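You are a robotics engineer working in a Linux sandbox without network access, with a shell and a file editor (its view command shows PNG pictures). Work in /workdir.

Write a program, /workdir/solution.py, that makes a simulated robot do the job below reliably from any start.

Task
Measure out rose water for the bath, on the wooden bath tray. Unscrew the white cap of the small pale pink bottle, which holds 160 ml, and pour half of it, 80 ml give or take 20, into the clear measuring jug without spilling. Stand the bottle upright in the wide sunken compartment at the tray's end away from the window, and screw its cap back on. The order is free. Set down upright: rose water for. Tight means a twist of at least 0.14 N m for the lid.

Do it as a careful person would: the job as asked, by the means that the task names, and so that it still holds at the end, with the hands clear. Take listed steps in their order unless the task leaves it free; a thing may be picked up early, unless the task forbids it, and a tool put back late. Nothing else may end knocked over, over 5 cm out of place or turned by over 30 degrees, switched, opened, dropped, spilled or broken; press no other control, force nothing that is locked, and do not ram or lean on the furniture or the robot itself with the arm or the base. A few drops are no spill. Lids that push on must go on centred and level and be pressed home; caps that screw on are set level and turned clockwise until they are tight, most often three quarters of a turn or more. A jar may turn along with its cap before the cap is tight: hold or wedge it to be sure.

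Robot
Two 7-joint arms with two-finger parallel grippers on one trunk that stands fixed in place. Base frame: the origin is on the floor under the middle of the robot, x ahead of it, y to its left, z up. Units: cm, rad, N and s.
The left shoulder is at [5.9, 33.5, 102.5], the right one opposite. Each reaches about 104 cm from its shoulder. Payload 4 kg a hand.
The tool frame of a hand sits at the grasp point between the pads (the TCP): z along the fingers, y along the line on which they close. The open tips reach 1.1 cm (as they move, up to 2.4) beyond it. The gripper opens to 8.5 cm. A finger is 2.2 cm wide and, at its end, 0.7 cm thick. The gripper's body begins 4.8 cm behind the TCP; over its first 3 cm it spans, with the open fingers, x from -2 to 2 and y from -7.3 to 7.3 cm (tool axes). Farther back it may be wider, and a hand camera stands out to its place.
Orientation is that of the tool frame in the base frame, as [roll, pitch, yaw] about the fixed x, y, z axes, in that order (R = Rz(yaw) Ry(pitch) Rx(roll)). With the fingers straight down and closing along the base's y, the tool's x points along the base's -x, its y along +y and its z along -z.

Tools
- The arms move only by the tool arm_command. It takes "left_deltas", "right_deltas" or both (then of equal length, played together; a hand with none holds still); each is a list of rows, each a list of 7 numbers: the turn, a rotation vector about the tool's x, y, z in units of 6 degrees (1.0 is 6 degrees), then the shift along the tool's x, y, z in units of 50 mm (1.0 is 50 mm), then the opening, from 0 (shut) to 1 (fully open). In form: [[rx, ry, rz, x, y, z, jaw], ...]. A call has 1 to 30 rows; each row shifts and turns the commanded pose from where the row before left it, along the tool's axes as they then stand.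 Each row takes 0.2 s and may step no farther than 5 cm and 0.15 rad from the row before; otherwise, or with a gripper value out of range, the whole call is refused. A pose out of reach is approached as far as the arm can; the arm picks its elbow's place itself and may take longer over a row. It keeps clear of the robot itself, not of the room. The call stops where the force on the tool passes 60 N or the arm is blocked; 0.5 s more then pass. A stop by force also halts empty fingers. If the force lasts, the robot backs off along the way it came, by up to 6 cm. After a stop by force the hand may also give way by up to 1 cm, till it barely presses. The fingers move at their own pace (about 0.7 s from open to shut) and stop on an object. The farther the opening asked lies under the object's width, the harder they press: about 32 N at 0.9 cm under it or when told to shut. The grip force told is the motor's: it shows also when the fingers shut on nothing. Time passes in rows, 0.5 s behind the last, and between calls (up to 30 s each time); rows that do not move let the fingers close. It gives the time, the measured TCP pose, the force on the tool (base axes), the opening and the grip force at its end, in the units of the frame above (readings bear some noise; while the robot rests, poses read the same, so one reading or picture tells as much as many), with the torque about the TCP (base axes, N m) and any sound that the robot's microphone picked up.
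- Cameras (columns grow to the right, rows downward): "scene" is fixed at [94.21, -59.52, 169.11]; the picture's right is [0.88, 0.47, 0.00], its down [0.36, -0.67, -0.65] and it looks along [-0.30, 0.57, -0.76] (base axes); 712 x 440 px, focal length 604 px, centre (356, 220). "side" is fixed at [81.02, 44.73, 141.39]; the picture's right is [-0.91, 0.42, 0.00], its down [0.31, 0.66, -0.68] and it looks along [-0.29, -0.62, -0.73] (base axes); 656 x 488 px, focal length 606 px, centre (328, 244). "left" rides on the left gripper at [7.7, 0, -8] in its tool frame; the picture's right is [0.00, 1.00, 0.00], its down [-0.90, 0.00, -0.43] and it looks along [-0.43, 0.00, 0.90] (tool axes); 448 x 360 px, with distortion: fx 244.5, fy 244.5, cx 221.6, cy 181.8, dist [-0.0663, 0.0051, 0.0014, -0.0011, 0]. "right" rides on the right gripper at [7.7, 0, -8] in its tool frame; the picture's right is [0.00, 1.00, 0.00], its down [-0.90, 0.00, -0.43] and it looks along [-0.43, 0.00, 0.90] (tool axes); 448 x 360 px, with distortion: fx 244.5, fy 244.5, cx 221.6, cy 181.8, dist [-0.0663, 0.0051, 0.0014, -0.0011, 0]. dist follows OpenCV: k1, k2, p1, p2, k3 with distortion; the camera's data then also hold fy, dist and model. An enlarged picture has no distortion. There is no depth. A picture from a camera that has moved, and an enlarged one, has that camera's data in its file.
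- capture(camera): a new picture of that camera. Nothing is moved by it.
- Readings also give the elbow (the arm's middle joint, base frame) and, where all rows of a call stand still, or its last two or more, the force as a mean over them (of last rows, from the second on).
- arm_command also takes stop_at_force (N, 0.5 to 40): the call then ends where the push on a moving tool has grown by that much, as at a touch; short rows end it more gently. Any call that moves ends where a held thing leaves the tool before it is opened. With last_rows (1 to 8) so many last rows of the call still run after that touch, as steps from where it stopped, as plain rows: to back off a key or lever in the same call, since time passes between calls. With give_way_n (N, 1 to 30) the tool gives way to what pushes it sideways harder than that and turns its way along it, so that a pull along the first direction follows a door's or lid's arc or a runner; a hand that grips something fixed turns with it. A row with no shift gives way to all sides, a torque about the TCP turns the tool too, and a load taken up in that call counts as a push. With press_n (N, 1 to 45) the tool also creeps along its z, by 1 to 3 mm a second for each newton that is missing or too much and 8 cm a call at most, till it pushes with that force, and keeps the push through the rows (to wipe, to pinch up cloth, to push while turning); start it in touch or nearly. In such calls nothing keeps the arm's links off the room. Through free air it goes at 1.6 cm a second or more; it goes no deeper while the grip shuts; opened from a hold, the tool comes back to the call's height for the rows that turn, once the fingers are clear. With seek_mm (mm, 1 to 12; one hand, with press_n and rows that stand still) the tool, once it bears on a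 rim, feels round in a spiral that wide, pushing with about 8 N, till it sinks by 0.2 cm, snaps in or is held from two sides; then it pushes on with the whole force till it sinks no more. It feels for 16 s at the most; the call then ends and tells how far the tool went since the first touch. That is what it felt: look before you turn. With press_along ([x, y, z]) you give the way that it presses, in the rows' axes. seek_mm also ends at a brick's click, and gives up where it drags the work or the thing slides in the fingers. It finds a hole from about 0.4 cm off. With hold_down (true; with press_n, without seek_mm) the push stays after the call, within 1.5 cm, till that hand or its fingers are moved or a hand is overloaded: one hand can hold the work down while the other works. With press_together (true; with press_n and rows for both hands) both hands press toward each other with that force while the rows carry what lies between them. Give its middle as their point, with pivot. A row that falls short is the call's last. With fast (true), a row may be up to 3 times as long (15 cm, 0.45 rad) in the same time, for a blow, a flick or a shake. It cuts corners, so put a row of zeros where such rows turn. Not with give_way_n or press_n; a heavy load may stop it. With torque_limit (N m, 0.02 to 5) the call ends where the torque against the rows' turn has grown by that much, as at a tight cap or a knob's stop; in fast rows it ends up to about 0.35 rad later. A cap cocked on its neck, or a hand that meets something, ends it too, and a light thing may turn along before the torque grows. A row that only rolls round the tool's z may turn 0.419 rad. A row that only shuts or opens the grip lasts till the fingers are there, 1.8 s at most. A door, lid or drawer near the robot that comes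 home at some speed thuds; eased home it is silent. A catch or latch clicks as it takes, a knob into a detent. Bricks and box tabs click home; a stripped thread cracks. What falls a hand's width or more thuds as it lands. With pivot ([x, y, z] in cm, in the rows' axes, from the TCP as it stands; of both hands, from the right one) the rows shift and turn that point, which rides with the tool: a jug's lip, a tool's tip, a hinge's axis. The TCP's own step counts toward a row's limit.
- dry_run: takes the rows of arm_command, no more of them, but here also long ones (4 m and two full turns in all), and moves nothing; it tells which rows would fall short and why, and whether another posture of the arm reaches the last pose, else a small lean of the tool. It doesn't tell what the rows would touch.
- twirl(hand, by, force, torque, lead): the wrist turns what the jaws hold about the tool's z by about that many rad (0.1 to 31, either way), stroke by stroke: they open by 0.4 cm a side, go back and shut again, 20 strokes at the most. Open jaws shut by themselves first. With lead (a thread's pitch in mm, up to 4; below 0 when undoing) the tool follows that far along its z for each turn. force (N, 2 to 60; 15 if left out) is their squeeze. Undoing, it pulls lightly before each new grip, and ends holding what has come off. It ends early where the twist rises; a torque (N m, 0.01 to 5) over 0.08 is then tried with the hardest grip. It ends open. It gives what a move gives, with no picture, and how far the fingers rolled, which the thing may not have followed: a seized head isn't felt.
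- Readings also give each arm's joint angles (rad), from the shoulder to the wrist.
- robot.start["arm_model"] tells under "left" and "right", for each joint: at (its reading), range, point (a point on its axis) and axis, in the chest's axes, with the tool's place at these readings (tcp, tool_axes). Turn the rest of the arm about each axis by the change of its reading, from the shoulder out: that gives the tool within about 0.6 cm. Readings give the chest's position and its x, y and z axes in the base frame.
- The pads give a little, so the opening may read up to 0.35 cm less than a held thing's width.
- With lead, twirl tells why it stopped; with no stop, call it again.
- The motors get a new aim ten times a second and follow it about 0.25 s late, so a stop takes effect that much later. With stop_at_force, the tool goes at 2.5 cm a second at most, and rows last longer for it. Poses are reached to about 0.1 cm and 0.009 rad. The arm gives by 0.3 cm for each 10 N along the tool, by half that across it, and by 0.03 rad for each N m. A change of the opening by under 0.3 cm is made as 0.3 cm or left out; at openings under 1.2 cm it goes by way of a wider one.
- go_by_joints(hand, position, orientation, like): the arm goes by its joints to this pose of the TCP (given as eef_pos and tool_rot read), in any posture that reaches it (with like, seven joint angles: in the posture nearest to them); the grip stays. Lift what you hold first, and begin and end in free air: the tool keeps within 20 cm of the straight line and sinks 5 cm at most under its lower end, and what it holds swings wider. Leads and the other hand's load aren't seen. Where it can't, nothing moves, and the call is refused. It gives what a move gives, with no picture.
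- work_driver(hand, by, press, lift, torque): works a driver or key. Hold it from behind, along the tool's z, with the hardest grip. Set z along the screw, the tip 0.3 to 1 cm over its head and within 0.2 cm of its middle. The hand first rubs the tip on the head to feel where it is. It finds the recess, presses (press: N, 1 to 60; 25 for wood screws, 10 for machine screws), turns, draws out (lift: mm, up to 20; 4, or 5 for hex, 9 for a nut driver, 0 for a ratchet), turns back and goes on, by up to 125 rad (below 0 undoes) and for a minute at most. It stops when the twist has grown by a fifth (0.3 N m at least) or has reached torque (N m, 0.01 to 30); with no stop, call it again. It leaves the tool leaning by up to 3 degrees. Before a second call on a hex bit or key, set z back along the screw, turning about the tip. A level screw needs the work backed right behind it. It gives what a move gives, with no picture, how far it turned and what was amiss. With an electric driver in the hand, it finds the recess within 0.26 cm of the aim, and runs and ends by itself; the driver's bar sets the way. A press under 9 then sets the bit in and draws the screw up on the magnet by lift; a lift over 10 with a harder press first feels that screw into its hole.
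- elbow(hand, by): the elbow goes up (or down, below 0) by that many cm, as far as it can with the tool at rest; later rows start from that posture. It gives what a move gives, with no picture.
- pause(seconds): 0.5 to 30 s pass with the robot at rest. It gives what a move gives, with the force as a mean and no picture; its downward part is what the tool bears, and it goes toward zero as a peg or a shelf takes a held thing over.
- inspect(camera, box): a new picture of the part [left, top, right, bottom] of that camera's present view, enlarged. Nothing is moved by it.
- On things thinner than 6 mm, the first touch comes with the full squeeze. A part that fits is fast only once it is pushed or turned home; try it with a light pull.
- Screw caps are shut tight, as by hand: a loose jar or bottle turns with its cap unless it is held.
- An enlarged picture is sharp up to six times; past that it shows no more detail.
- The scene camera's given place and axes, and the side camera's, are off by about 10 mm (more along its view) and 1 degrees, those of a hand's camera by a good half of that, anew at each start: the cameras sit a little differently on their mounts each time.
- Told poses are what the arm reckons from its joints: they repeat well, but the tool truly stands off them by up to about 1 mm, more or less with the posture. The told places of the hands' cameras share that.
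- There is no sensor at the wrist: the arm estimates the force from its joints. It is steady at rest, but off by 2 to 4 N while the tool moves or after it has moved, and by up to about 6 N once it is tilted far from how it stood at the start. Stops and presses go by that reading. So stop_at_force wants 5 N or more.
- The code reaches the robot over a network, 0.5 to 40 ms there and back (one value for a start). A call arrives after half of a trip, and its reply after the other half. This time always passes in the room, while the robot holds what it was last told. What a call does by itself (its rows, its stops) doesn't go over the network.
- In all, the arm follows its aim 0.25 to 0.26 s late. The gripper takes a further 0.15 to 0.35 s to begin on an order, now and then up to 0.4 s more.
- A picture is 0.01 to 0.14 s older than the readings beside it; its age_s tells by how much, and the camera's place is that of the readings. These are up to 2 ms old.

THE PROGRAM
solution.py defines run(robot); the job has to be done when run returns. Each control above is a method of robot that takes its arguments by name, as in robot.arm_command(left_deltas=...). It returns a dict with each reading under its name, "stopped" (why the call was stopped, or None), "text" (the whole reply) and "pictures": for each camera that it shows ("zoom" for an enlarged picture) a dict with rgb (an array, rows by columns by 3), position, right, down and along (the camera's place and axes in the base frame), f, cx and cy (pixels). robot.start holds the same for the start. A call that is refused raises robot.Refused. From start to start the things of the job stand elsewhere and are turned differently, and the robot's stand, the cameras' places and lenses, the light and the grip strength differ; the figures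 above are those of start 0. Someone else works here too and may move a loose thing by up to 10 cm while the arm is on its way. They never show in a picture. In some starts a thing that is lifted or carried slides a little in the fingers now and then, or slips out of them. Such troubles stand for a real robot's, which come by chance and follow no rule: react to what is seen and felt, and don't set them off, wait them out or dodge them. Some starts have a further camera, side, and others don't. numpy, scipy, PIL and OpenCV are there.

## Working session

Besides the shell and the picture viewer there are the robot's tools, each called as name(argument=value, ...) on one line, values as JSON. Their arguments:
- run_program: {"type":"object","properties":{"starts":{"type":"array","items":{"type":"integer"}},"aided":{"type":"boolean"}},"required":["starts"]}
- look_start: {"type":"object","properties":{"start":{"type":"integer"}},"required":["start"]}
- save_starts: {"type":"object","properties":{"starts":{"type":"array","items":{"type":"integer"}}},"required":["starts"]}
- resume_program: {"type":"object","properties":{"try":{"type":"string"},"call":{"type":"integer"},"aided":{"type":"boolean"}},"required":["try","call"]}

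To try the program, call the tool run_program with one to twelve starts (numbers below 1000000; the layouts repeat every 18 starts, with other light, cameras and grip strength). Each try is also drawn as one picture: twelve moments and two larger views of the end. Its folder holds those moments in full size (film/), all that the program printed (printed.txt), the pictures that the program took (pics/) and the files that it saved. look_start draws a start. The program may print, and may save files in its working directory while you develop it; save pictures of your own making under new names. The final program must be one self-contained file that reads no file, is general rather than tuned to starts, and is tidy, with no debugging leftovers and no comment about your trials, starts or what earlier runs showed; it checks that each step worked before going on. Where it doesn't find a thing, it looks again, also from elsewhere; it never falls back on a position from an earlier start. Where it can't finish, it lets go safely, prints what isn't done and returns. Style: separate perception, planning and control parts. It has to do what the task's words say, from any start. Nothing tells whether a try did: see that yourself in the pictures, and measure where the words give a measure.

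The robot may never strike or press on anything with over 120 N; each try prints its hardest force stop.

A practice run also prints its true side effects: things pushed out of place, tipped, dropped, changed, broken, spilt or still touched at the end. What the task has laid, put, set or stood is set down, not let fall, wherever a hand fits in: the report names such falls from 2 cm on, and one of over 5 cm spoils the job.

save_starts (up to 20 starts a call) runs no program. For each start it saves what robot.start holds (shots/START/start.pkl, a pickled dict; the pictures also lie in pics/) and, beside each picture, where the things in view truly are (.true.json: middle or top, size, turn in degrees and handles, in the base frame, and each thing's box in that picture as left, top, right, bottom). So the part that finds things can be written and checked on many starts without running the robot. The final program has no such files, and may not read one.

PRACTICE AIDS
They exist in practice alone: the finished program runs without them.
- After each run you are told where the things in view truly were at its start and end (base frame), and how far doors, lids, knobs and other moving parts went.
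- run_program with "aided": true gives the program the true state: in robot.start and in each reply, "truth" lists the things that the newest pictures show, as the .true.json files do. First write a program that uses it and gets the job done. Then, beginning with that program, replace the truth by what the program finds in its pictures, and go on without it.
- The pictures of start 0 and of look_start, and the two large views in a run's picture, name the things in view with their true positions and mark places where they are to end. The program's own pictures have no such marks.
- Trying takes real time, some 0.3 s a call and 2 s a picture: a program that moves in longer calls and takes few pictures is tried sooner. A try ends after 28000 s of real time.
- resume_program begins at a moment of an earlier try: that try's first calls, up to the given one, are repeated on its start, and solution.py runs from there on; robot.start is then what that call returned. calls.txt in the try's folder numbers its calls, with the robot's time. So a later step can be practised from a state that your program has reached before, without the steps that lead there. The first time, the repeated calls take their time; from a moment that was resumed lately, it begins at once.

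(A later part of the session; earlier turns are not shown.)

View /tmp/m_scene0.png

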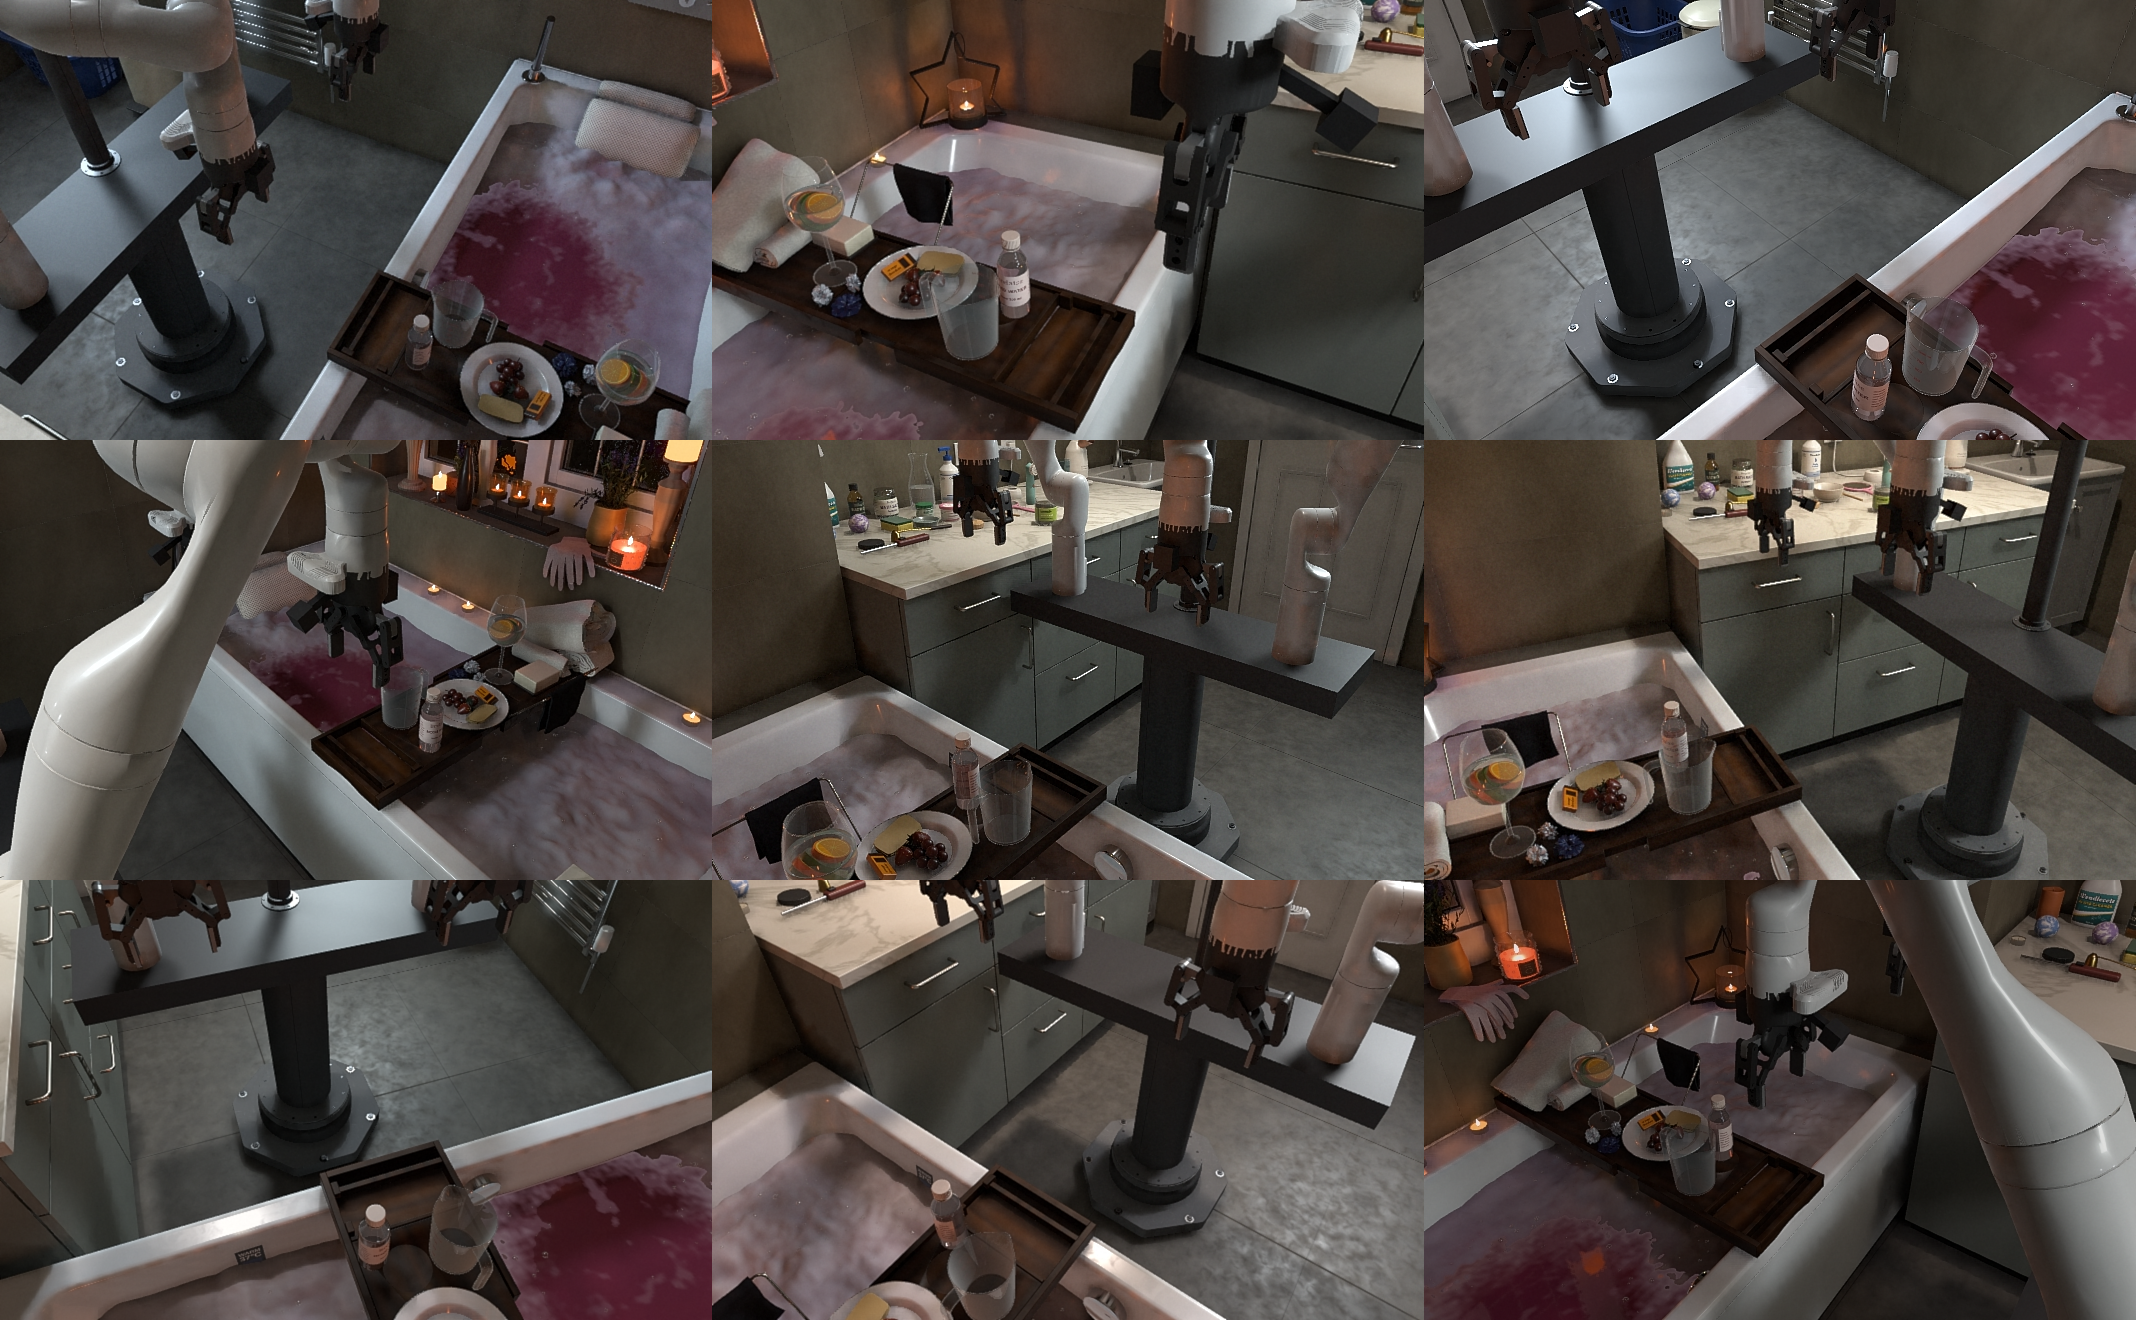

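View /tmp/m_right0.png

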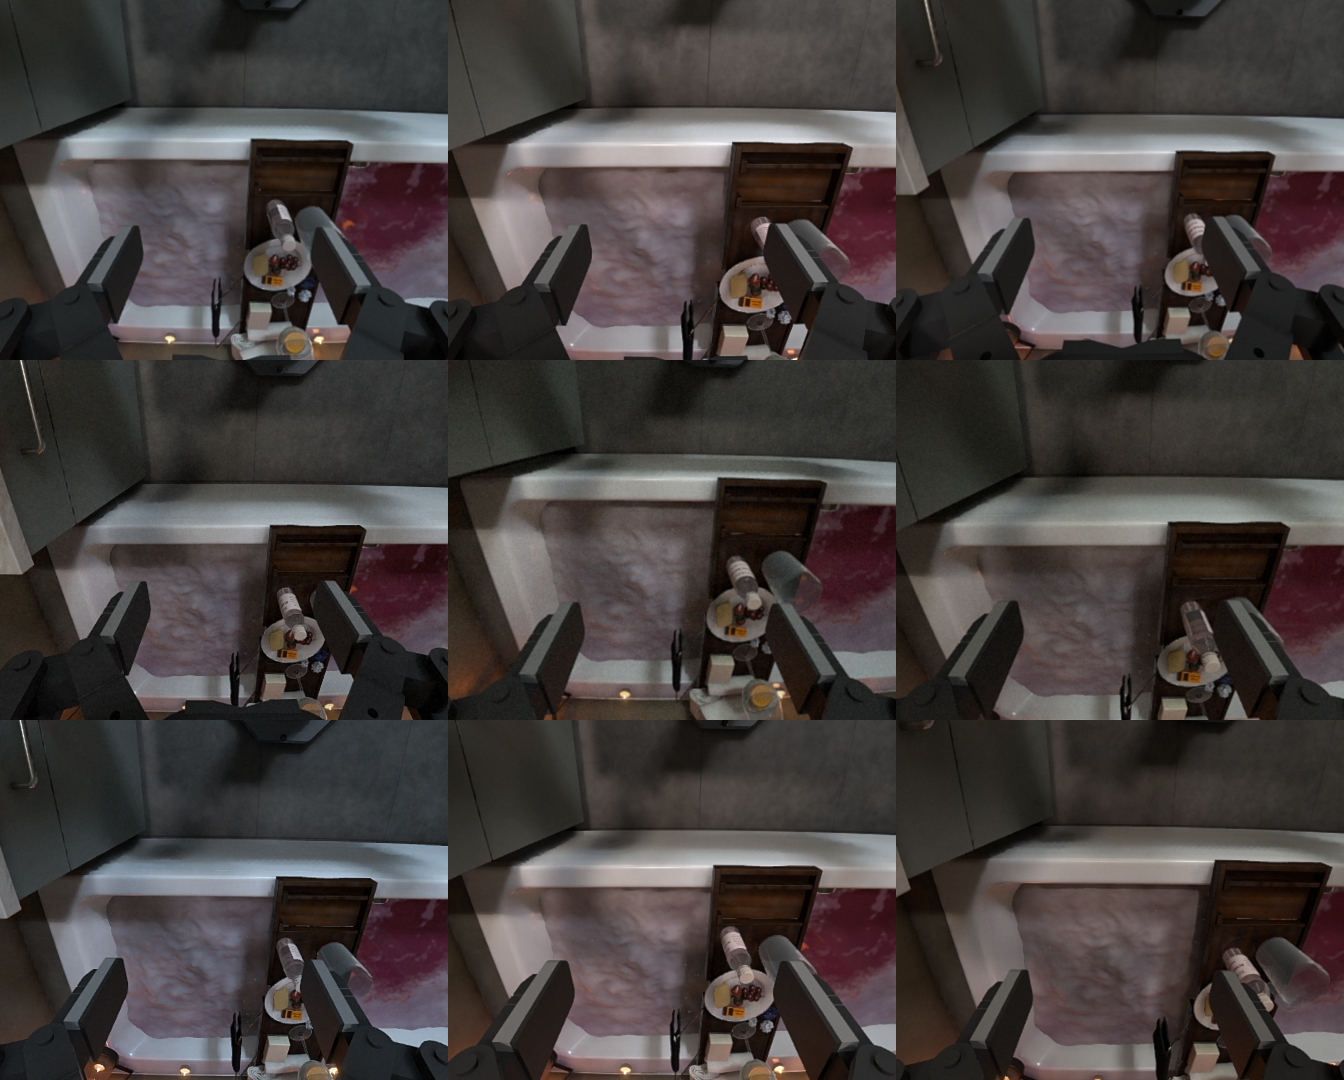

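```bash
mkdir -p /workdir/dev; cd /workdir; cat > dev/base.py <<'EOF'
import numpy as np, cv2, pickle, os
from scipy.spatial.transform import Rotation as Rot
np.set_printoptions(precision=3, suppress=True, linewidth=200)
def rpy2R(r): return Rot.from_euler('xyz', r).as_matrix()
def R2rpy(R): return Rot.from_matrix(R).as_euler('xyz')
def side_R(az, pitch=0.0):
    z=np.array([np.cos(az)*np.cos(pitch), np.sin(az)*np.cos(pitch), -np.sin(pitch)])
    y=np.array([np.sin(az), -np.cos(az), 0.0])
    return np.column_stack([np.cross(y,z),y,z])
class Dev:
    def __init__(s, robot):
        s.r=robot; s.last=robot.start; s.jaw={h:min(1,robot.start[h+'_width']/8.5) for h in('left','right')}; s.n=0
    def pose(s,h): return np.array(s.last[h+'_eef_pos'],float), rpy2R(s.last[h+'_tool_rot'])
    def rows(s,h,p,R,step=3.0,ang=0.12,jaw=None):
        p0,R0=s.pose(h)
        w=Rot.from_matrix(R0.T@R).as_rotvec()
        n=int(max(1,np.ceil(np.linalg.norm(p-p0)/step),np.ceil(np.linalg.norm(w)/ang)))
        if jaw is not None: s.jaw[h]=jaw
        out=[]
        for i in range(n):
            Ri=R0@Rot.from_rotvec(w*i/n).as_matrix()
            out.append([*(w/n/np.radians(6)),*(Ri.T@(p-p0)/n/5),s.jaw[h]])
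        return [[float(v) for v in r] for r in out]
    def move(s,h,p,R=None,step=3.0,ang=0.12,jaw=None,**kw):
        p=np.array(p,float)
        if R is None: R=s.pose(h)[1]
        rows=s.rows(h,p,R,step,ang,jaw)
        for i in range(0,len(rows),30):
            s.last=s.r.arm_command(**{h+'_deltas':rows[i:i+30]},**kw)
            if s.last['stopped']: break
        q,Q=s.pose(h)
        print('move',h,p,'err',q-p,np.degrees(Rot.from_matrix(R.T@Q).as_rotvec()),'stop',s.last['stopped'],'F',s.last[h+'_wrist_force'],'q',s.last[h+'_joint angles'],'t',s.last['time'])
        return s.last
    def grip(s,h,jaw):
        s.jaw[h]=jaw
        s.last=s.r.arm_command(**{h+'_deltas':[[0,0,0,0,0,0,jaw]]})
        print('grip',h,jaw,s.last[h+'_width'],s.last[h+'_grasp_force'],s.last[h+'_wrist_force'],s.last[h+'_eef_pos'])
    def save(s,name,res):
        d={k:v for k,v in res.items()}
        pickle.dump(d,open(name+'.pkl','wb'))
        for c,p in res['pictures'].items(): cv2.imwrite(f'{name}_{c}.png',p['rgb'][...,::-1])
    def cap(s,cam,name):
        res=s.r.capture(camera=cam); s.save(name,res); return res
    def zoom(s,cam,box,name):
        res=s.r.inspect(camera=cam,box=[int(b) for b in box]); s.save(name,res); return res
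def project(pic,P):
    P=np.atleast_2d(P)-np.array(pic['position'])
    x=P@np.array(pic['right']);y=P@np.array(pic['down']);z=P@np.array(pic['along'])
    x=x/z;y=y/z
    if 'dist' in pic:
        k1,k2,p1,p2,k3=pic['dist'];r2=x*x+y*y;g=1+k1*r2+k2*r2*r2+k3*r2**3
        x,y=x*g+2*p1*x*y+p2*(r2+2*x*x),y*g+p1*(r2+2*y*y)+2*p2*x*y
    return np.stack([pic['cx']+pic['f']*x,pic['cy']+pic.get('fy',pic['f'])*y],1)
def things(res): return {t['name']:t for t in res['truth']} if isinstance(res['truth'],list) else res['truth']
EOF
cat > dev/e1.py <<'EOF'
def run(robot):
    d=Dev(robot)
    print(os.getcwd(), [m for m in dir(robot) if not m.startswith('_')])
    print(robot.start['truth'])
    T=things(robot.start)
    b=np.array(T['rose water bottle']['centre'])
    for cam in ('scene','side'):
        u=project(robot.start['pictures'][cam],b+[2,4,0])[0]
        r=d.zoom(cam,[u[0]-70,u[1]-55,u[0]+70,min(u[1]+55,robot.start['pictures'][cam]['rgb'].shape[0])],'z_'+cam)
        print({k:(v if k!='rgb' else v.shape) for k,v in r['pictures']['zoom'].items()})
        print(r.keys())
    az=np.radians(30)
    R=side_R(az,np.radians(5))
    p=b-R[:,2]*16+[0,0,8]
    print(robot.dry_run(right_deltas=d.rows('right',p,R,10,0.3))['text'])
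    r=d.move('right',p,R)
    print(r['text'], r['pictures'].keys())
    d.cap('right','a1'); d.cap('scene','a1s'); d.cap('side','a1d')
    d.move('right',b-R[:,2]*12,R)
    d.cap('right','a2'); d.cap('scene','a2s'); d.cap('side','a2d')
    r=d.zoom('right',[112,90,336,270],'a2z')
    print({k:(v if k!='rgb' else v.shape) for k,v in r['pictures']['zoom'].items()})
    d.move('right',b,R,jaw=0.85,step=2)
    d.cap('right','a3'); d.cap('scene','a3s'); d.cap('side','a3d')
    d.grip('right',0.0)
    d.cap('right','a4')
    d.move('right',b+[0,0,5],R,step=1)
    print(robot.pause(seconds=1)['text'])
    d.cap('right','a5');d.cap('left','a5l')
    r=d.zoom('right',[112,0,336,180],'a5z')
    d.move('right',b+[0,0,0],R,step=1)
    d.grip('right',0.85)
    d.move('right',b-R[:,2]*12,R)
EOF
cat dev/base.py dev/e1.py > solution.py
```

```text
(no output)
```

run_program(starts=[0], aided=true)

```text
start 0: the program ran to its end; ended at 15 s after 26 calls; force stops 0; side effects: none; picture: runs/002_start0/film.png
truly, at the start (base frame, cm): rose water bottle middle [76.2, -3.7, 66.2], turned 140.0 degrees; measuring jug middle [81.2, 6.0, 64.6], turned 0.0 degrees; bath tray's end compartment top [68.0, 1.0, 57.0], turned -90.0 degrees; lid middle [76.2, -3.7, 73.1], turned 140.0 degrees
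truly, at the end (base frame, cm): rose water bottle middle [76.2, -3.7, 66.2], turned 140.0 degrees; measuring jug middle [81.2, 6.0, 64.6], turned 0.0 degrees; bath tray's end compartment top [68.0, 1.0, 57.0], turned -90.0 degrees; lid middle [76.2, -3.7, 73.1], turned 140.0 degrees; strawberry middle [92.4, -2.4, 60.3], turned 70.0 degrees; cheese slice middle [94.5, -6.3, 60.6], turned -78.0 degrees; cheese slice middle [94.5, -6.1, 60.2], turned -83.0 degrees; snack plate middle [94.8, -1.2, 59.8], turned -90.0 degrees; bunch of grapes middle [93.8, 1.7, 60.9], turned -80.0 degrees; strawberry middle [97.0, -1.4, 60.3], turned -78.0 degrees; chocolate bar middle [100.5, -2.3, 60.4], turned -101.0 degrees; make-up cloth middle [106.5, -18.6, 64.7], its own corners [[101.0, -19.0, 59.4], [112.5, -19.1, 60.3], [111.5, -18.4, 59.1], [100.0, -17.8, 59.7]], 12% lying open
901, 1.873, -1.304, 2.063, -0.089, -0.401, 2.374] t 6.3
{'position': array([ 54.92, -15.87,  89.64]), 'right': array([ 0.762, -0.538,  0.361]), 'down': array([-0.161, -0.696, -0.7  ]), 'along': array([ 0.628,  0.475, -0.617]), 'f': 474.5, 'cx': 218.5, 'cy': 183.3, 'age_s': 0.03, 'rgb': (358, 448, 3)}
move right [76.2 -3.7 66.2] err [-13.95 -10.44  14.58] [ 18.475  -6.072 -25.858] stop stopped in row 2 (right hand): the arm was blocked (upper arm on something outside); the commanded pose is now the measured one F [1.5, 1.2, 2.0] q [-0.901, 1.873, -1.311, 2.047, -0.07, -0.414, 2.368] t 7.4
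grip right 0.0 0.0 25.9 [1.2, 0.3, 1.3] [62.25, -14.17, 80.87]
move right [76.2 -3.7 71.2] err [-12.69 -11.27   9.7 ] [ 16.687  -6.065 -26.507] stop stopped in row 3 (right hand): the arm was blocked (upper arm on something outside); the commanded pose is now the measured one F [2.3, 0.3, 1.7] q [-0.899, 1.873, -1.318, 2.03, -0.051, -0.428, 2.358] t 10.2
time: 11.7
left_eef_pos: [50.55, 19.92, 102.91]
left_tool_rot: [-3.141, 0.002, -3.14]
left_wrist_force: [1.9, -1.2, 0.2]
left_mean force: [1.88, -1.21, 0.19]
left_torque: [0.21, 0.38, 0.03]
left_width: 8.53
left_grasp_force: 0.0
left_joint angles: [-0.141, 0.471, -0.674, 1.408, 0.293, 1.361, 2.601]
left_elbow: [24.41, 36.29, 140.2]
right_eef_pos: [63.51, -14.97, 80.91]
right_tool_rot: [2.131, -1.084, 1.852]
right_wrist_force: [2.2, 0.4, 1.8]
right_mean force: [2.33, 0.33, 1.65]
right_torque: [0.08, -0.08, 0.42]
right_width: 0.0
right_grasp_force: 25.8
right_joint angles: [-0.899, 1.873, -1.318, 2.03, -0.051, -0.428, 2.358]
right_elbow: [30.3, -65.21, 90.61]
the right upper arm leant on something, up to 7 N
chest position: [0.0, 0.01, 102.47]
chest axes: [[1.0, 0.0, 0.0], [0.0, 1.0, -0.0001], [0.0, 0.0001, 1.0]]
hardest press of base, trunk or arm so far: 59 N
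stops so far: 4
move right [76.2 -3.7 66.2] err [-11.42 -12.12  14.66] [ 15.076  -6.17  -27.056] stop stopped in row 3 (right hand): the arm was blocked (upper arm on something outside); the commanded pose is now the measured one F [2.2, 1.6, 3.1] q [-0.897, 1.873, -1.323, 2.007, -0.033, -0.431, 2.351] t 12.8
grip right 0.85 7.29 0.0 [2.4, 1.6, 3.2] [64.77, -15.84, 80.86]
move right [65.847 -9.677 67.246] err [-0.507 -6.673 13.914] [ 13.615  -6.047 -27.957] stop stopped in row 2 (right hand): the arm was blocked (upper arm on something outside); the commanded pose is now the measured one F [1.4, 0.8, 1.4] q [-0.897, 1.873, -1.328, 2.007, -0.012, -0.456, 2.346] t 15.4
```

```bash
cd /workdir; ls runs/002_start0 runs/002_start0/*/ | head -100; head -c 5000 runs/002_start0/printed.txt; cat runs/002_start0/calls.txt | head -30
```

```text
runs/002_start0:
a1.pkl
a1_right.png
a1d.pkl
a1d_side.png
a1s.pkl
a1s_scene.png
a2.pkl
a2_right.png
a2d.pkl
a2d_side.png
a2s.pkl
a2s_scene.png
a2z.pkl
a2z_zoom.png
a3.pkl
a3_right.png
a3d.pkl
a3d_side.png
a3s.pkl
a3s_scene.png
a4.pkl
a4_right.png
a5.pkl
a5_right.png
a5l.pkl
a5l_left.png
a5z.pkl
a5z_zoom.png
calls.txt
film
film.png
pics
printed.txt
solution.py
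z_scene.pkl
z_scene_zoom.png
z_side.pkl
z_side_zoom.png

runs/002_start0/film/:
00_0s.png
01_5s.png
02_5s.png
03_5s.png
04_5s.png
05_6s.png
06_6s.png
07_7s.png
08_7s.png
09_13s.png
10_13s.png
11_15s.png

runs/002_start0/pics/:
000_left.json
000_left.png
000_right.json
000_right.png
000_scene.json
000_scene.png
000_side.json
000_side.png
001_zoom.json
001_zoom.png
002_zoom.json
002_zoom.png
006_right.json
006_right.png
007_scene.json
007_scene.png
008_side.json
008_side.png
010_right.json
010_right.png
011_scene.json
011_scene.png
012_side.json
012_side.png
013_zoom.json
013_zoom.png
015_right.json
015_right.png
016_scene.json
016_scene.png
017_side.json
017_side.png
019_right.json
019_right.png
022_right.json
022_right.png
023_left.json
023_left.png
024_zoom.json
024_zoom.png
/workdir/runs/002_start0 ['Refused', 'start']
[{'name': 'rose water bottle', 'centre': [76.2, -3.7, 66.2], 'size': [4.8, 4.8, 14.8], 'yaw': 140.0, 'tilt': 0, 'foot_top_z': [58.8, 73.6]}, {'name': 'measuring jug', 'centre': [81.2, 6.0, 64.6], 'size': [13.9, 9.6, 11.6], 'yaw': 0.0, 'tilt': 0, 'foot_top_z': [58.8, 70.4], 'handles': [[87.6, 6.0, 65.1]]}, {'name': "bath tray's end compartment", 'top': [68.0, 1.0, 57.0], 'size': [17.0, 7.2], 'yaw': -90.0}, {'name': 'lid', 'centre': [76.2, -3.7, 73.1], 'size': [2.8, 2.8, 1.6], 'yaw': 140.0, 'tilt': 0, 'foot_top_z': [72.3, 73.9]}]
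{'position': array([ 94.21, -59.52, 169.11]), 'right': array([0.885, 0.466, 0.   ]), 'down': array([ 0.355, -0.675, -0.647]), 'along': array([-0.301,  0.572, -0.763]), 'f': 2417.8, 'cx': 76.0, 'cy': -200.0, 'age_s': 0.023, 'rgb': (440, 712, 3)}
dict_keys(['stopped', 'text', '4.00 times; it has an f, cx and cy of its own', 'truth', 'pictures'])
{'position': array([ 81.02,  44.73, 141.39]), 'right': array([-0.906,  0.423,  0.   ]), 'down': array([ 0.31 ,  0.663, -0.681]), 'along': array([-0.288, -0.617, -0.732]), 'f': 2686.0, 'cx': 855.9, 'cy': -425.9, 'age_s': 0.029, 'rgb': (488, 656, 3)}
dict_keys(['stopped', 'text', '4.44 times; it has an f, cx and cy of its own', 'truth', 'pictures'])
every row is in reach
move right [ 62.396 -11.67   75.594] err [-2.096 -1.33   5.886] [ 21.844  -6.302 -24.373] stop stopped in row 20 (right hand): the arm was blocked (upper arm on something outside); the commanded pose is now the measured one F [1.6, 2.3, 2.8] q [-0.899, 1.84, -1.306, 2.075, -0.127, -0.382, 2.368] t 5.4
time: 5.4
left_eef_pos: [50.57, 19.9, 102.91]
left_tool_rot: [-3.141, 0.002, -3.14]
left_wrist_force: [1.0, -1.1, -0.5]
left_torque: [0.19, 0.12, -0.02]
left_width: 8.53
left_grasp_force: 0.0
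left_joint angles: [-0.14, 0.471, -0.674, 1.408, 0.293, 1.361, 2.601]
left_elbow: [24.5, 36.3, 140.21]
right_eef_pos: [60.3, -13.0, 81.48]
right_tool_rot: [2.219, -1.121, 1.853]
right_wrist_force: [1.6, 2.3, 2.8]
right_torque: [-0.19, 0.05, 0.27]
right_width: 8.53
right_grasp_force: 0.0
right_joint angles: [-0.899, 1.84, -1.306, 2.075, -0.127, -0.382, 2.368]
right_elbow: [30.53, -65.5, 91.9]
right joints allow a turn about the tool's z of: [6.283, -3.316]
the right upper arm leant on something, up to 29 N
chest position: [0.0, -0.0, 102.47]
chest axes: [[1.0, 0.0, 0.0], [0.0, 1.0, 0.0], [0.0, 0.0, 1.0]]
stops so far: 1
stopped in row 20 (right hand): the arm was blocked (upper arm on something outside); the commanded pose is now the measured one dict_keys([])
move right [65.847 -9.677 67.246] err [-4.887 -3.613 13.524] [ 20.282  -5.971 -25.003] stop stopped in row 2 (right hand): the arm was blocked (upper arm on something outside); the commanded pose is now the measured one F [1.7, 1.9, 1.9] q [-0.901, 1.873, -1.304, 2.063, -0.089, -0.401, 2.374] t 6.3
{'position': array([ 54.92, -15.87,  89.64]), 'right': array([ 0.762, -0.538,  0.361]), 'down': array([-0.161, -0.696, -0.7  ]), 'along': array([ 0.628,  0.475, -0.617]), 'f': 474.5, 'cx': 218.5, 'cy': 183.3, 'age_s': 0.03, 'rgb': (358, 448, 3)}
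move right [76.2 -3.7 66.2] err [-13.95 -10.44  14.58] [ 18.475  -6.072 -25.858] stop stopped in row 2 (right hand): the arm was blocked (upper arm on something outside); the commanded pose is now the measured one F [1.5, 1.2, 2.0] q [-0.901, 1.873, -1.311, 2.047, -0.07, -0.414, 2.368] t 7.4
grip right 0.0 0.0 25.9 [1.2, 0.3, 1.3] [62.25, -14.17, 80.87]
move right [76.2 -3.7 71.2] err [-12.69 -11.27   9.7 ] [ 16.687  -6.065 -26.507] stop stopped in row 3 (right hand): the arm was blocked (upper arm on something outside); the commanded pose is now the measured one F [2.3, 0.3, 1.7] q [-0.899, 1.873, -1.318, 2.03, -0.051, -0.428, 2.358] t 10.2
time: 11.7
left_eef_pos: [50.55, 19.92, 102.91]
left_tool_rot: [-3.141, 0.002, -3.14]
left_wrist_force: [1.9, -1.2, 0.2]
left_mean force: [1.88, -1.21, 0.19]
left_torque: [0.21, 0.38, 0.03]
left_width: 8.53
left_grasp_force: 0.0
left_joint angles: [-0.141, 0.471, -0.674, 1.408, 0.293, 1.361, 2.601]
left_elbow: [24.41, 36.29, 140.2]
right_eef_pos: [63.51, -14.97, 80.91]
right_tool_rot: [2.131, -1.084, 1.852]
right_wrist_force: [2.2, 0.4, 1.8]
right_mean force: [2.33, 0.33, 1.65]
right_torque: [0.08, -0.08, 0.42]
right_width: 0.0
right_grasp_force: 25.8
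right_joint angles: [-0.899, 1.873, -1.318, 2.03, -0.051, -0.428, 2.358]
right_elbow: [30.3, -65.21, 90.61]
the right upper arm leant on something, up to 7 N
chest position: [0.0, 0.01, 102.47]
chest axes: [[1.0, 0.0, 0.0], [0.0, 1.0, -0.0001], [0.0, 0.0001, 1.0]]
hardest press of base, trunk or arm so far: 59 N
stops so far: 4
move right [76.2 -3.7 66.2] err [-11.42 -12.12  14.66] [ 15.076  -6.17  -27.056] stop stopped in row 3 (right hand): the arm was blocked (upper arm on something outside); the commanded pose is now the measured one F [2.2, 1.6, 3.1] q [-0.897, 1.873, -1.323, 2.007, -0.033, -0.431, 2.351] t 12.8
grip right 0.85 7.29 0.0 [2.4, 1.6, 3.2] [64.77, -15.84, 81 0.0 s inspect
2 0.1 s inspect
3 0.1 s dry_run
4 5.4 s arm_command
5 5.4 s capture
6 5.4 s capture
7 5.4 s capture
8 6.3 s arm_command
9 6.4 s capture
10 6.4 s capture
11 6.4 s capture
12 6.5 s inspect
13 7.4 s arm_command
14 7.4 s capture
15 7.4 s capture
16 7.4 s capture
17 9.2 s arm_command
18 9.2 s capture
19 10.2 s arm_command
20 11.7 s pause
21 11.7 s capture
22 11.8 s capture
23 11.8 s inspect
24 12.8 s arm_command
25 14.5 s arm_command
26 15.4 s arm_command
```

View /workdir/runs/002_start0/film.png

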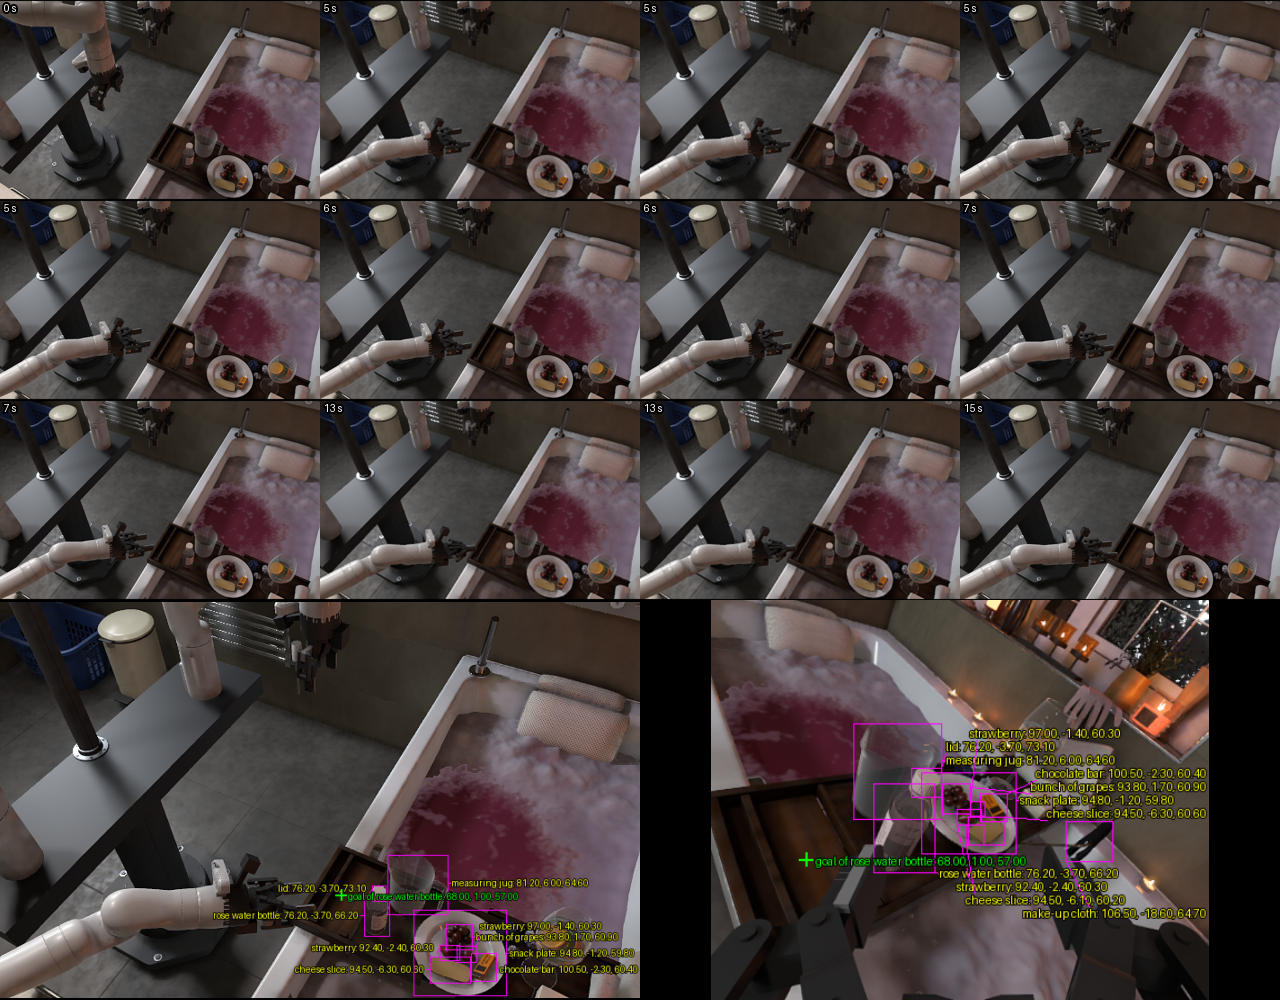

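```bash
cd /workdir/runs/002_start0; python3 -c "
from PIL import Image
a=Image.open('z_scene_zoom.png');b=Image.open('z_side_zoom.png')
m=Image.new('RGB',(a.width+b.width,max(a.height,b.height)));m.paste(a,(0,0));m.paste(b,(a.width,0));m.save('/tmp/v.png')"
cd /workdir; cat > dev/kin.py <<'EOF'
import numpy as np, pickle
from scipy.spatial.transform import Rotation as Rot
class Kin:
    def __init__(s,start,hand):
        m=start['arm_model'][hand]
        C=np.array(start['chest axes']).T; c=np.array(start['chest position'])
        s.at=np.array(m['at']); s.rng=np.array(m['range'])
        s.pt=np.array(m['point'])@C.T+c; ax=np.array(m['axis'])@C.T; s.ax=ax/np.linalg.norm(ax,axis=1)[:,None]
        s.tcp=C@np.array(m['tcp'])+c; s.R=C@np.array(m['tool_axes']).T
    def fk(s,q):
        R=np.eye(3);t=np.zeros(3);P=[];A=[]
        for i in range(7):
            P.append(R@s.pt[i]+t);A.append(R@s.ax[i])
            Q=Rot.from_rotvec(s.ax[i]*(q[i]-s.at[i])).as_matrix()
            t=t+R@(s.pt[i]-Q@s.pt[i]);R=R@Q
        return R@s.tcp+t,R@s.R,np.array(P),np.array(A)
    def ik(s,p,R,q0,elbow=None,it=200):
        q=np.array(q0,float)
        for k in range(it):
            t,Q,P,A=s.fk(q)
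            e=np.r_[(p-t)/30,Rot.from_matrix(R@Q.T).as_rotvec()]
            J=np.vstack([np.cross(A,t-P).T/30,A.T])
            Jp=J.T@np.linalg.inv(J@J.T+1e-4*np.eye(6))
            dq=Jp@e
            if elbow is not None:
                Je=np.zeros((3,7));Je[:,:3]=np.cross(A[:3],P[3]-P[:3]).T/30
                N=np.eye(7)-np.linalg.pinv(J)@J
                dq+=0.3*N@(Je.T@((elbow-P[3])/30))
            m=np.abs(dq).max()
            if m>0.2: dq*=0.2/m
            q=np.clip(q+dq,s.rng[:,0],s.rng[:,1])
            if m<1e-4: break
        t,Q,P,A=s.fk(q)
        return q,np.linalg.norm(p-t)+30*np.linalg.norm(Rot.from_matrix(R@Q.T).as_rotvec()),P
EOF
cat > /tmp/t.py <<'EOF'
import sys; sys.path.insert(0,'/workdir/dev')
from base import *; from kin import *
st=pickle.load(open('/workdir/shots/0/start.pkl','rb'))
K=Kin(st,'right')
print(K.fk([-0.899, 1.873, -1.318, 2.03, -0.051, -0.428, 2.358])[0], K.fk([-0.899, 1.873, -1.318, 2.03, -0.051, -0.428, 2.358])[2])
for b in [(76.2,-3.7),(85.6,-10.2),(70.6,0),(63,3)]:
  for az in (15,30,45,60):
    for pitch in (0,15):
        R=side_R(np.radians(az),np.radians(pitch)); p=np.array([*b,66.2])
        q,e,P=K.ik(p,R,K.at,elbow=np.array([30,-33,140]),it=500)
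        print(b,az,pitch,q,round(e,2),'elbow',P[3].round(0),'wrist',P[5].round(0))
EOF
python3 /tmp/t.py
```

```text
[ 63.526 -15.033  80.876] [[  5.993 -33.001  89.63 ]
 [  5.577 -33.335 102.47 ]
 [ 17.571 -49.453  96.205]
 [ 30.308 -65.225  90.536]
 [ 38.35  -46.021  89.412]
 [ 42.335 -36.242  88.559]
 [ 53.804 -24.762  84.407]]
(76.2, -3.7) 15 0 [ 0.364  1.708 -0.179  1.324 -0.076 -1.477  0.185] 0.0 elbow [ 45. -19.  97.] wrist [ 46. -12.  66.]
(76.2, -3.7) 15 15 [ 0.35   1.522 -0.192  1.485 -0.153 -1.198  0.218] 0.0 elbow [ 46. -19. 105.] wrist [ 47. -11.  74.]
(76.2, -3.7) 30 0 [ 0.234  1.698 -0.107  1.327  0.305 -1.429  0.067] 0.0 elbow [ 47. -24.  97.] wrist [ 49. -19.  66.]
(76.2, -3.7) 30 15 [ 0.23   1.512 -0.12   1.488  0.268 -1.14   0.081] 0.0 elbow [ 47. -24. 105.] wrist [ 50. -19.  74.]
(76.2, -3.7) 45 0 [ 0.125  1.708 -0.043  1.204 -2.459  1.365  3.031] 0.0 elbow [ 47. -28.  97.] wrist [ 54. -26.  66.]
(76.2, -3.7) 45 15 [ 0.13   1.521 -0.053  1.373  0.705 -1.083 -0.123] 0.0 elbow [ 48. -28. 105.] wrist [ 55. -25.  74.]
(76.2, -3.7) 60 0 [ 0.049  1.758  0.009  0.942 -2.103  1.344  2.76 ] 0.0 elbow [ 47. -32.  95.] wrist [ 61. -30.  66.]
(76.2, -3.7) 60 15 [ 0.059  1.565 -0.003  1.141 -2.003  1.092  2.735] 0.0 elbow [ 48. -31. 103.] wrist [ 61. -30.  74.]
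(85.6, -10.2) 15 0 [ 0.234  1.733 -0.1    1.077  0.047 -1.237  0.083] 0.0 elbow [ 47. -24.  96.] wrist [ 56. -18.  66.]
(85.6, -10.2) 15 15 [ 0.225  1.548 -0.109  1.245  0.006 -0.958  0.111] 0.0 elbow [ 47. -24. 104.] wrist [ 57. -18.  74.]
(85.6, -10.2) 30 0 [ 0.12   1.743 -0.032  1.013  0.44  -1.206 -0.133] 0.0 elbow [ 47. -29.  95.] wrist [ 59. -26.  66.]
(85.6, -10.2) 30 15 [ 0.121  1.556 -0.042  1.187  0.476 -0.93  -0.147] 0.0 elbow [ 48. -28. 103.] wrist [ 60. -25.  74.]
(85.6, -10.2) 45 0 [ 0.026  1.802  0.029  0.777 -2.314  1.189  2.717] 0.0 elbow [ 47. -32.  93.] wrist [ 64. -32.  66.]
(85.6, -10.2) 45 15 [ 0.035  1.605  0.017  0.987 -2.191  0.952  2.675] 0.0 elbow [ 48. -32. 101.] wrist [ 64. -31.  74.]
(85.6, -10.2) 60 0 [-0.05   2.066  0.643  0.035 -2.464  1.178  2.138] 0.46 elbow [ 43. -36.  82.] wrist [ 70. -37.  66.]
(85.6, -10.2) 60 15 [-0.029  1.739  0.077  0.572 -1.77   1.073  2.274] 0.0 elbow [ 47. -35.  95.] wrist [ 71. -36.  74.]
(70.6, 0) 15 0 [ 0.456  1.712 -0.229  1.418 -0.157 -1.6    0.225] 0.0 elbow [ 44. -15.  97.] wrist [41. -8. 66.]
(70.6, 0) 15 15 [ 0.439  1.525 -0.244  1.582 -0.247 -1.327  0.254] 0.0 elbow [ 44. -16. 105.] wrist [42. -8. 74.]
(70.6, 0) 30 0 [ 0.315  1.7   -0.155  1.455  0.226 -1.551  0.153] 0.0 elbow [ 46. -21.  97.] wrist [ 44. -15.  66.]
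(70.6, 0) 30 15 [ 0.309  1.511 -0.17   1.617  0.158 -1.265  0.172] 0.0 elbow [ 46. -21. 105.] wrist [ 45. -15.  74.]
(70.6, 0) 45 0 [ 0.193  1.693 -0.084  1.376  0.605 -1.464  0.028] 0.0 elbow [ 47. -26.  97.] wrist [ 49. -22.  66.]
(70.6, 0) 45 15 [ 0.195  1.505 -0.099  1.541  0.579 -1.175  0.031] 0.0 elbow [ 47. -25. 105.] wrist [ 49. -21.  74.]
(70.6, 0) 60 0 [ 0.106  1.711 -0.031  1.18  -2.176  1.4    2.954] 0.0 elbow [ 47. -29.  97.] wrist [ 55. -27.  66.]
(70.6, 0) 60 15 [ 0.114  1.523 -0.044  1.359 -2.134  1.125  2.939] 0.0 elbow [ 48. -29. 105.] wrist [ 56. -26.  74.]
(63, 3) 15 0 [ 0.57   1.731 -0.286  1.535 -0.256 -1.769  0.24 ] 0.0 elbow [ 41. -11.  96.] wrist [33. -5. 66.]
(63, 3) 15 15 [ 0.551  1.542 -0.302  1.703 -0.356 -1.504  0.256] 0.0 elbow [ 42. -11. 104.] wrist [34. -5. 74.]
(63, 3) 30 0 [ 0.414  1.722 -0.209  1.607  0.14  -1.73   0.231] 0.0 elbow [ 44. -17.  96.] wrist [ 36. -12.  66.]
(63, 3) 30 15 [ 0.407  1.531 -0.227  1.774  0.044 -1.453  0.242] 0.0 elbow [ 45. -17. 104.] wrist [ 37. -12.  74.]
(63, 3) 45 0 [ 0.27   1.703 -0.131  1.571  0.529 -1.62   0.18 ] 0.0 elbow [ 46. -22.  97.] wrist [ 41. -19.  66.]
(63, 3) 45 15 [ 0.271  1.512 -0.149  1.738  0.451 -1.337  0.187] 0.0 elbow [ 47. -22. 105.] wrist [ 42. -18.  74.]
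(63, 3) 60 0 [ 0.22   1.686  0.005  1.433 -2.315  1.559  3.054] 2.02 elbow [ 47. -24.  98.] wrist [ 48. -24.  66.]
(63, 3) 60 15 [ 0.172  1.501 -0.085  1.601  0.864 -1.219  0.026] 0.0 elbow [ 47. -26. 105.] wrist [ 48. -23.  74.]
```

View /tmp/v.png

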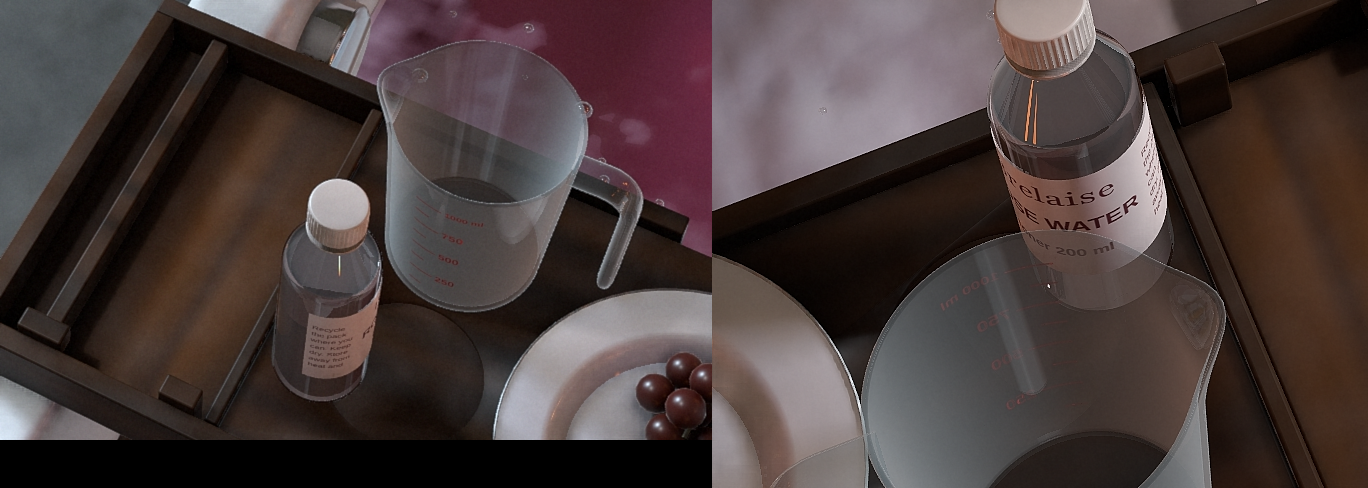

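```bash
cd /workdir; cat > dev/e2.py <<'EOF'
def goj(d,h,p,R,like):
    d.last=d.r.go_by_joints(hand=h,position=[float(v) for v in p],orientation=[float(v) for v in R2rpy(R)],like=[float(v) for v in like])
    print('goj',h,p,d.last[h+'_eef_pos'],d.last['stopped'],d.last[h+'_joint angles'],d.last[h+'_elbow'],d.last['time'])
def run(robot):
    d=Dev(robot)
    K=Kin(robot.start,'right')
    T=things(robot.start)
    b=np.array(T['rose water bottle']['centre'])
    az=np.radians(30)
    R=side_R(az,np.radians(40))
    p=b-R[:,2]*22
    q,e,P=K.ik(p,R,[0.2,1.4,-0.1,1.5,0.2,-1,0.1],elbow=np.array([30,-33,140]));print(q,e,P[3])
    goj(d,'right',p,R,q)
    d.cap('right','a1'); d.cap('scene','a1s')
    R=side_R(az,np.radians(10))
    d.move('right',b-R[:,2]*12,R); print(d.last['right_elbow'])
    if d.last['stopped']: return
    d.cap('right','a2'); d.cap('scene','a2s'); d.cap('side','a2d')
    r=d.zoom('right',[112,0,336,180],'a2z')
    d.move('right',b,R,jaw=0.85,step=2); print(d.last['right_elbow'])
    d.cap('right','a3'); d.cap('scene','a3s'); d.cap('side','a3d')
    d.grip('right',0.0)
    d.cap('right','a4')
    d.move('right',b+[0,0,5],R,step=1)
    print(robot.pause(seconds=1)['text'])
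    d.cap('right','a5');d.cap('left','a5l')
    r=d.zoom('right',[112,0,336,180],'a5z')
    c=np.array(T["bath tray's end compartment"]['top'])
    d.move('right',c+[0,0,14],R,step=1); print(d.last['right_elbow'])
    d.move('right',c+[0,0,7.4],R,step=1); print(d.last['right_elbow'])
    d.cap('right','a6');d.cap('left','a6l');d.cap('scene','a6s'); d.cap('side','a6d')
    print(d.last['truth'])
EOF
cat dev/base.py dev/kin.py dev/e2.py > solution.py
```

```text
(no output)
```

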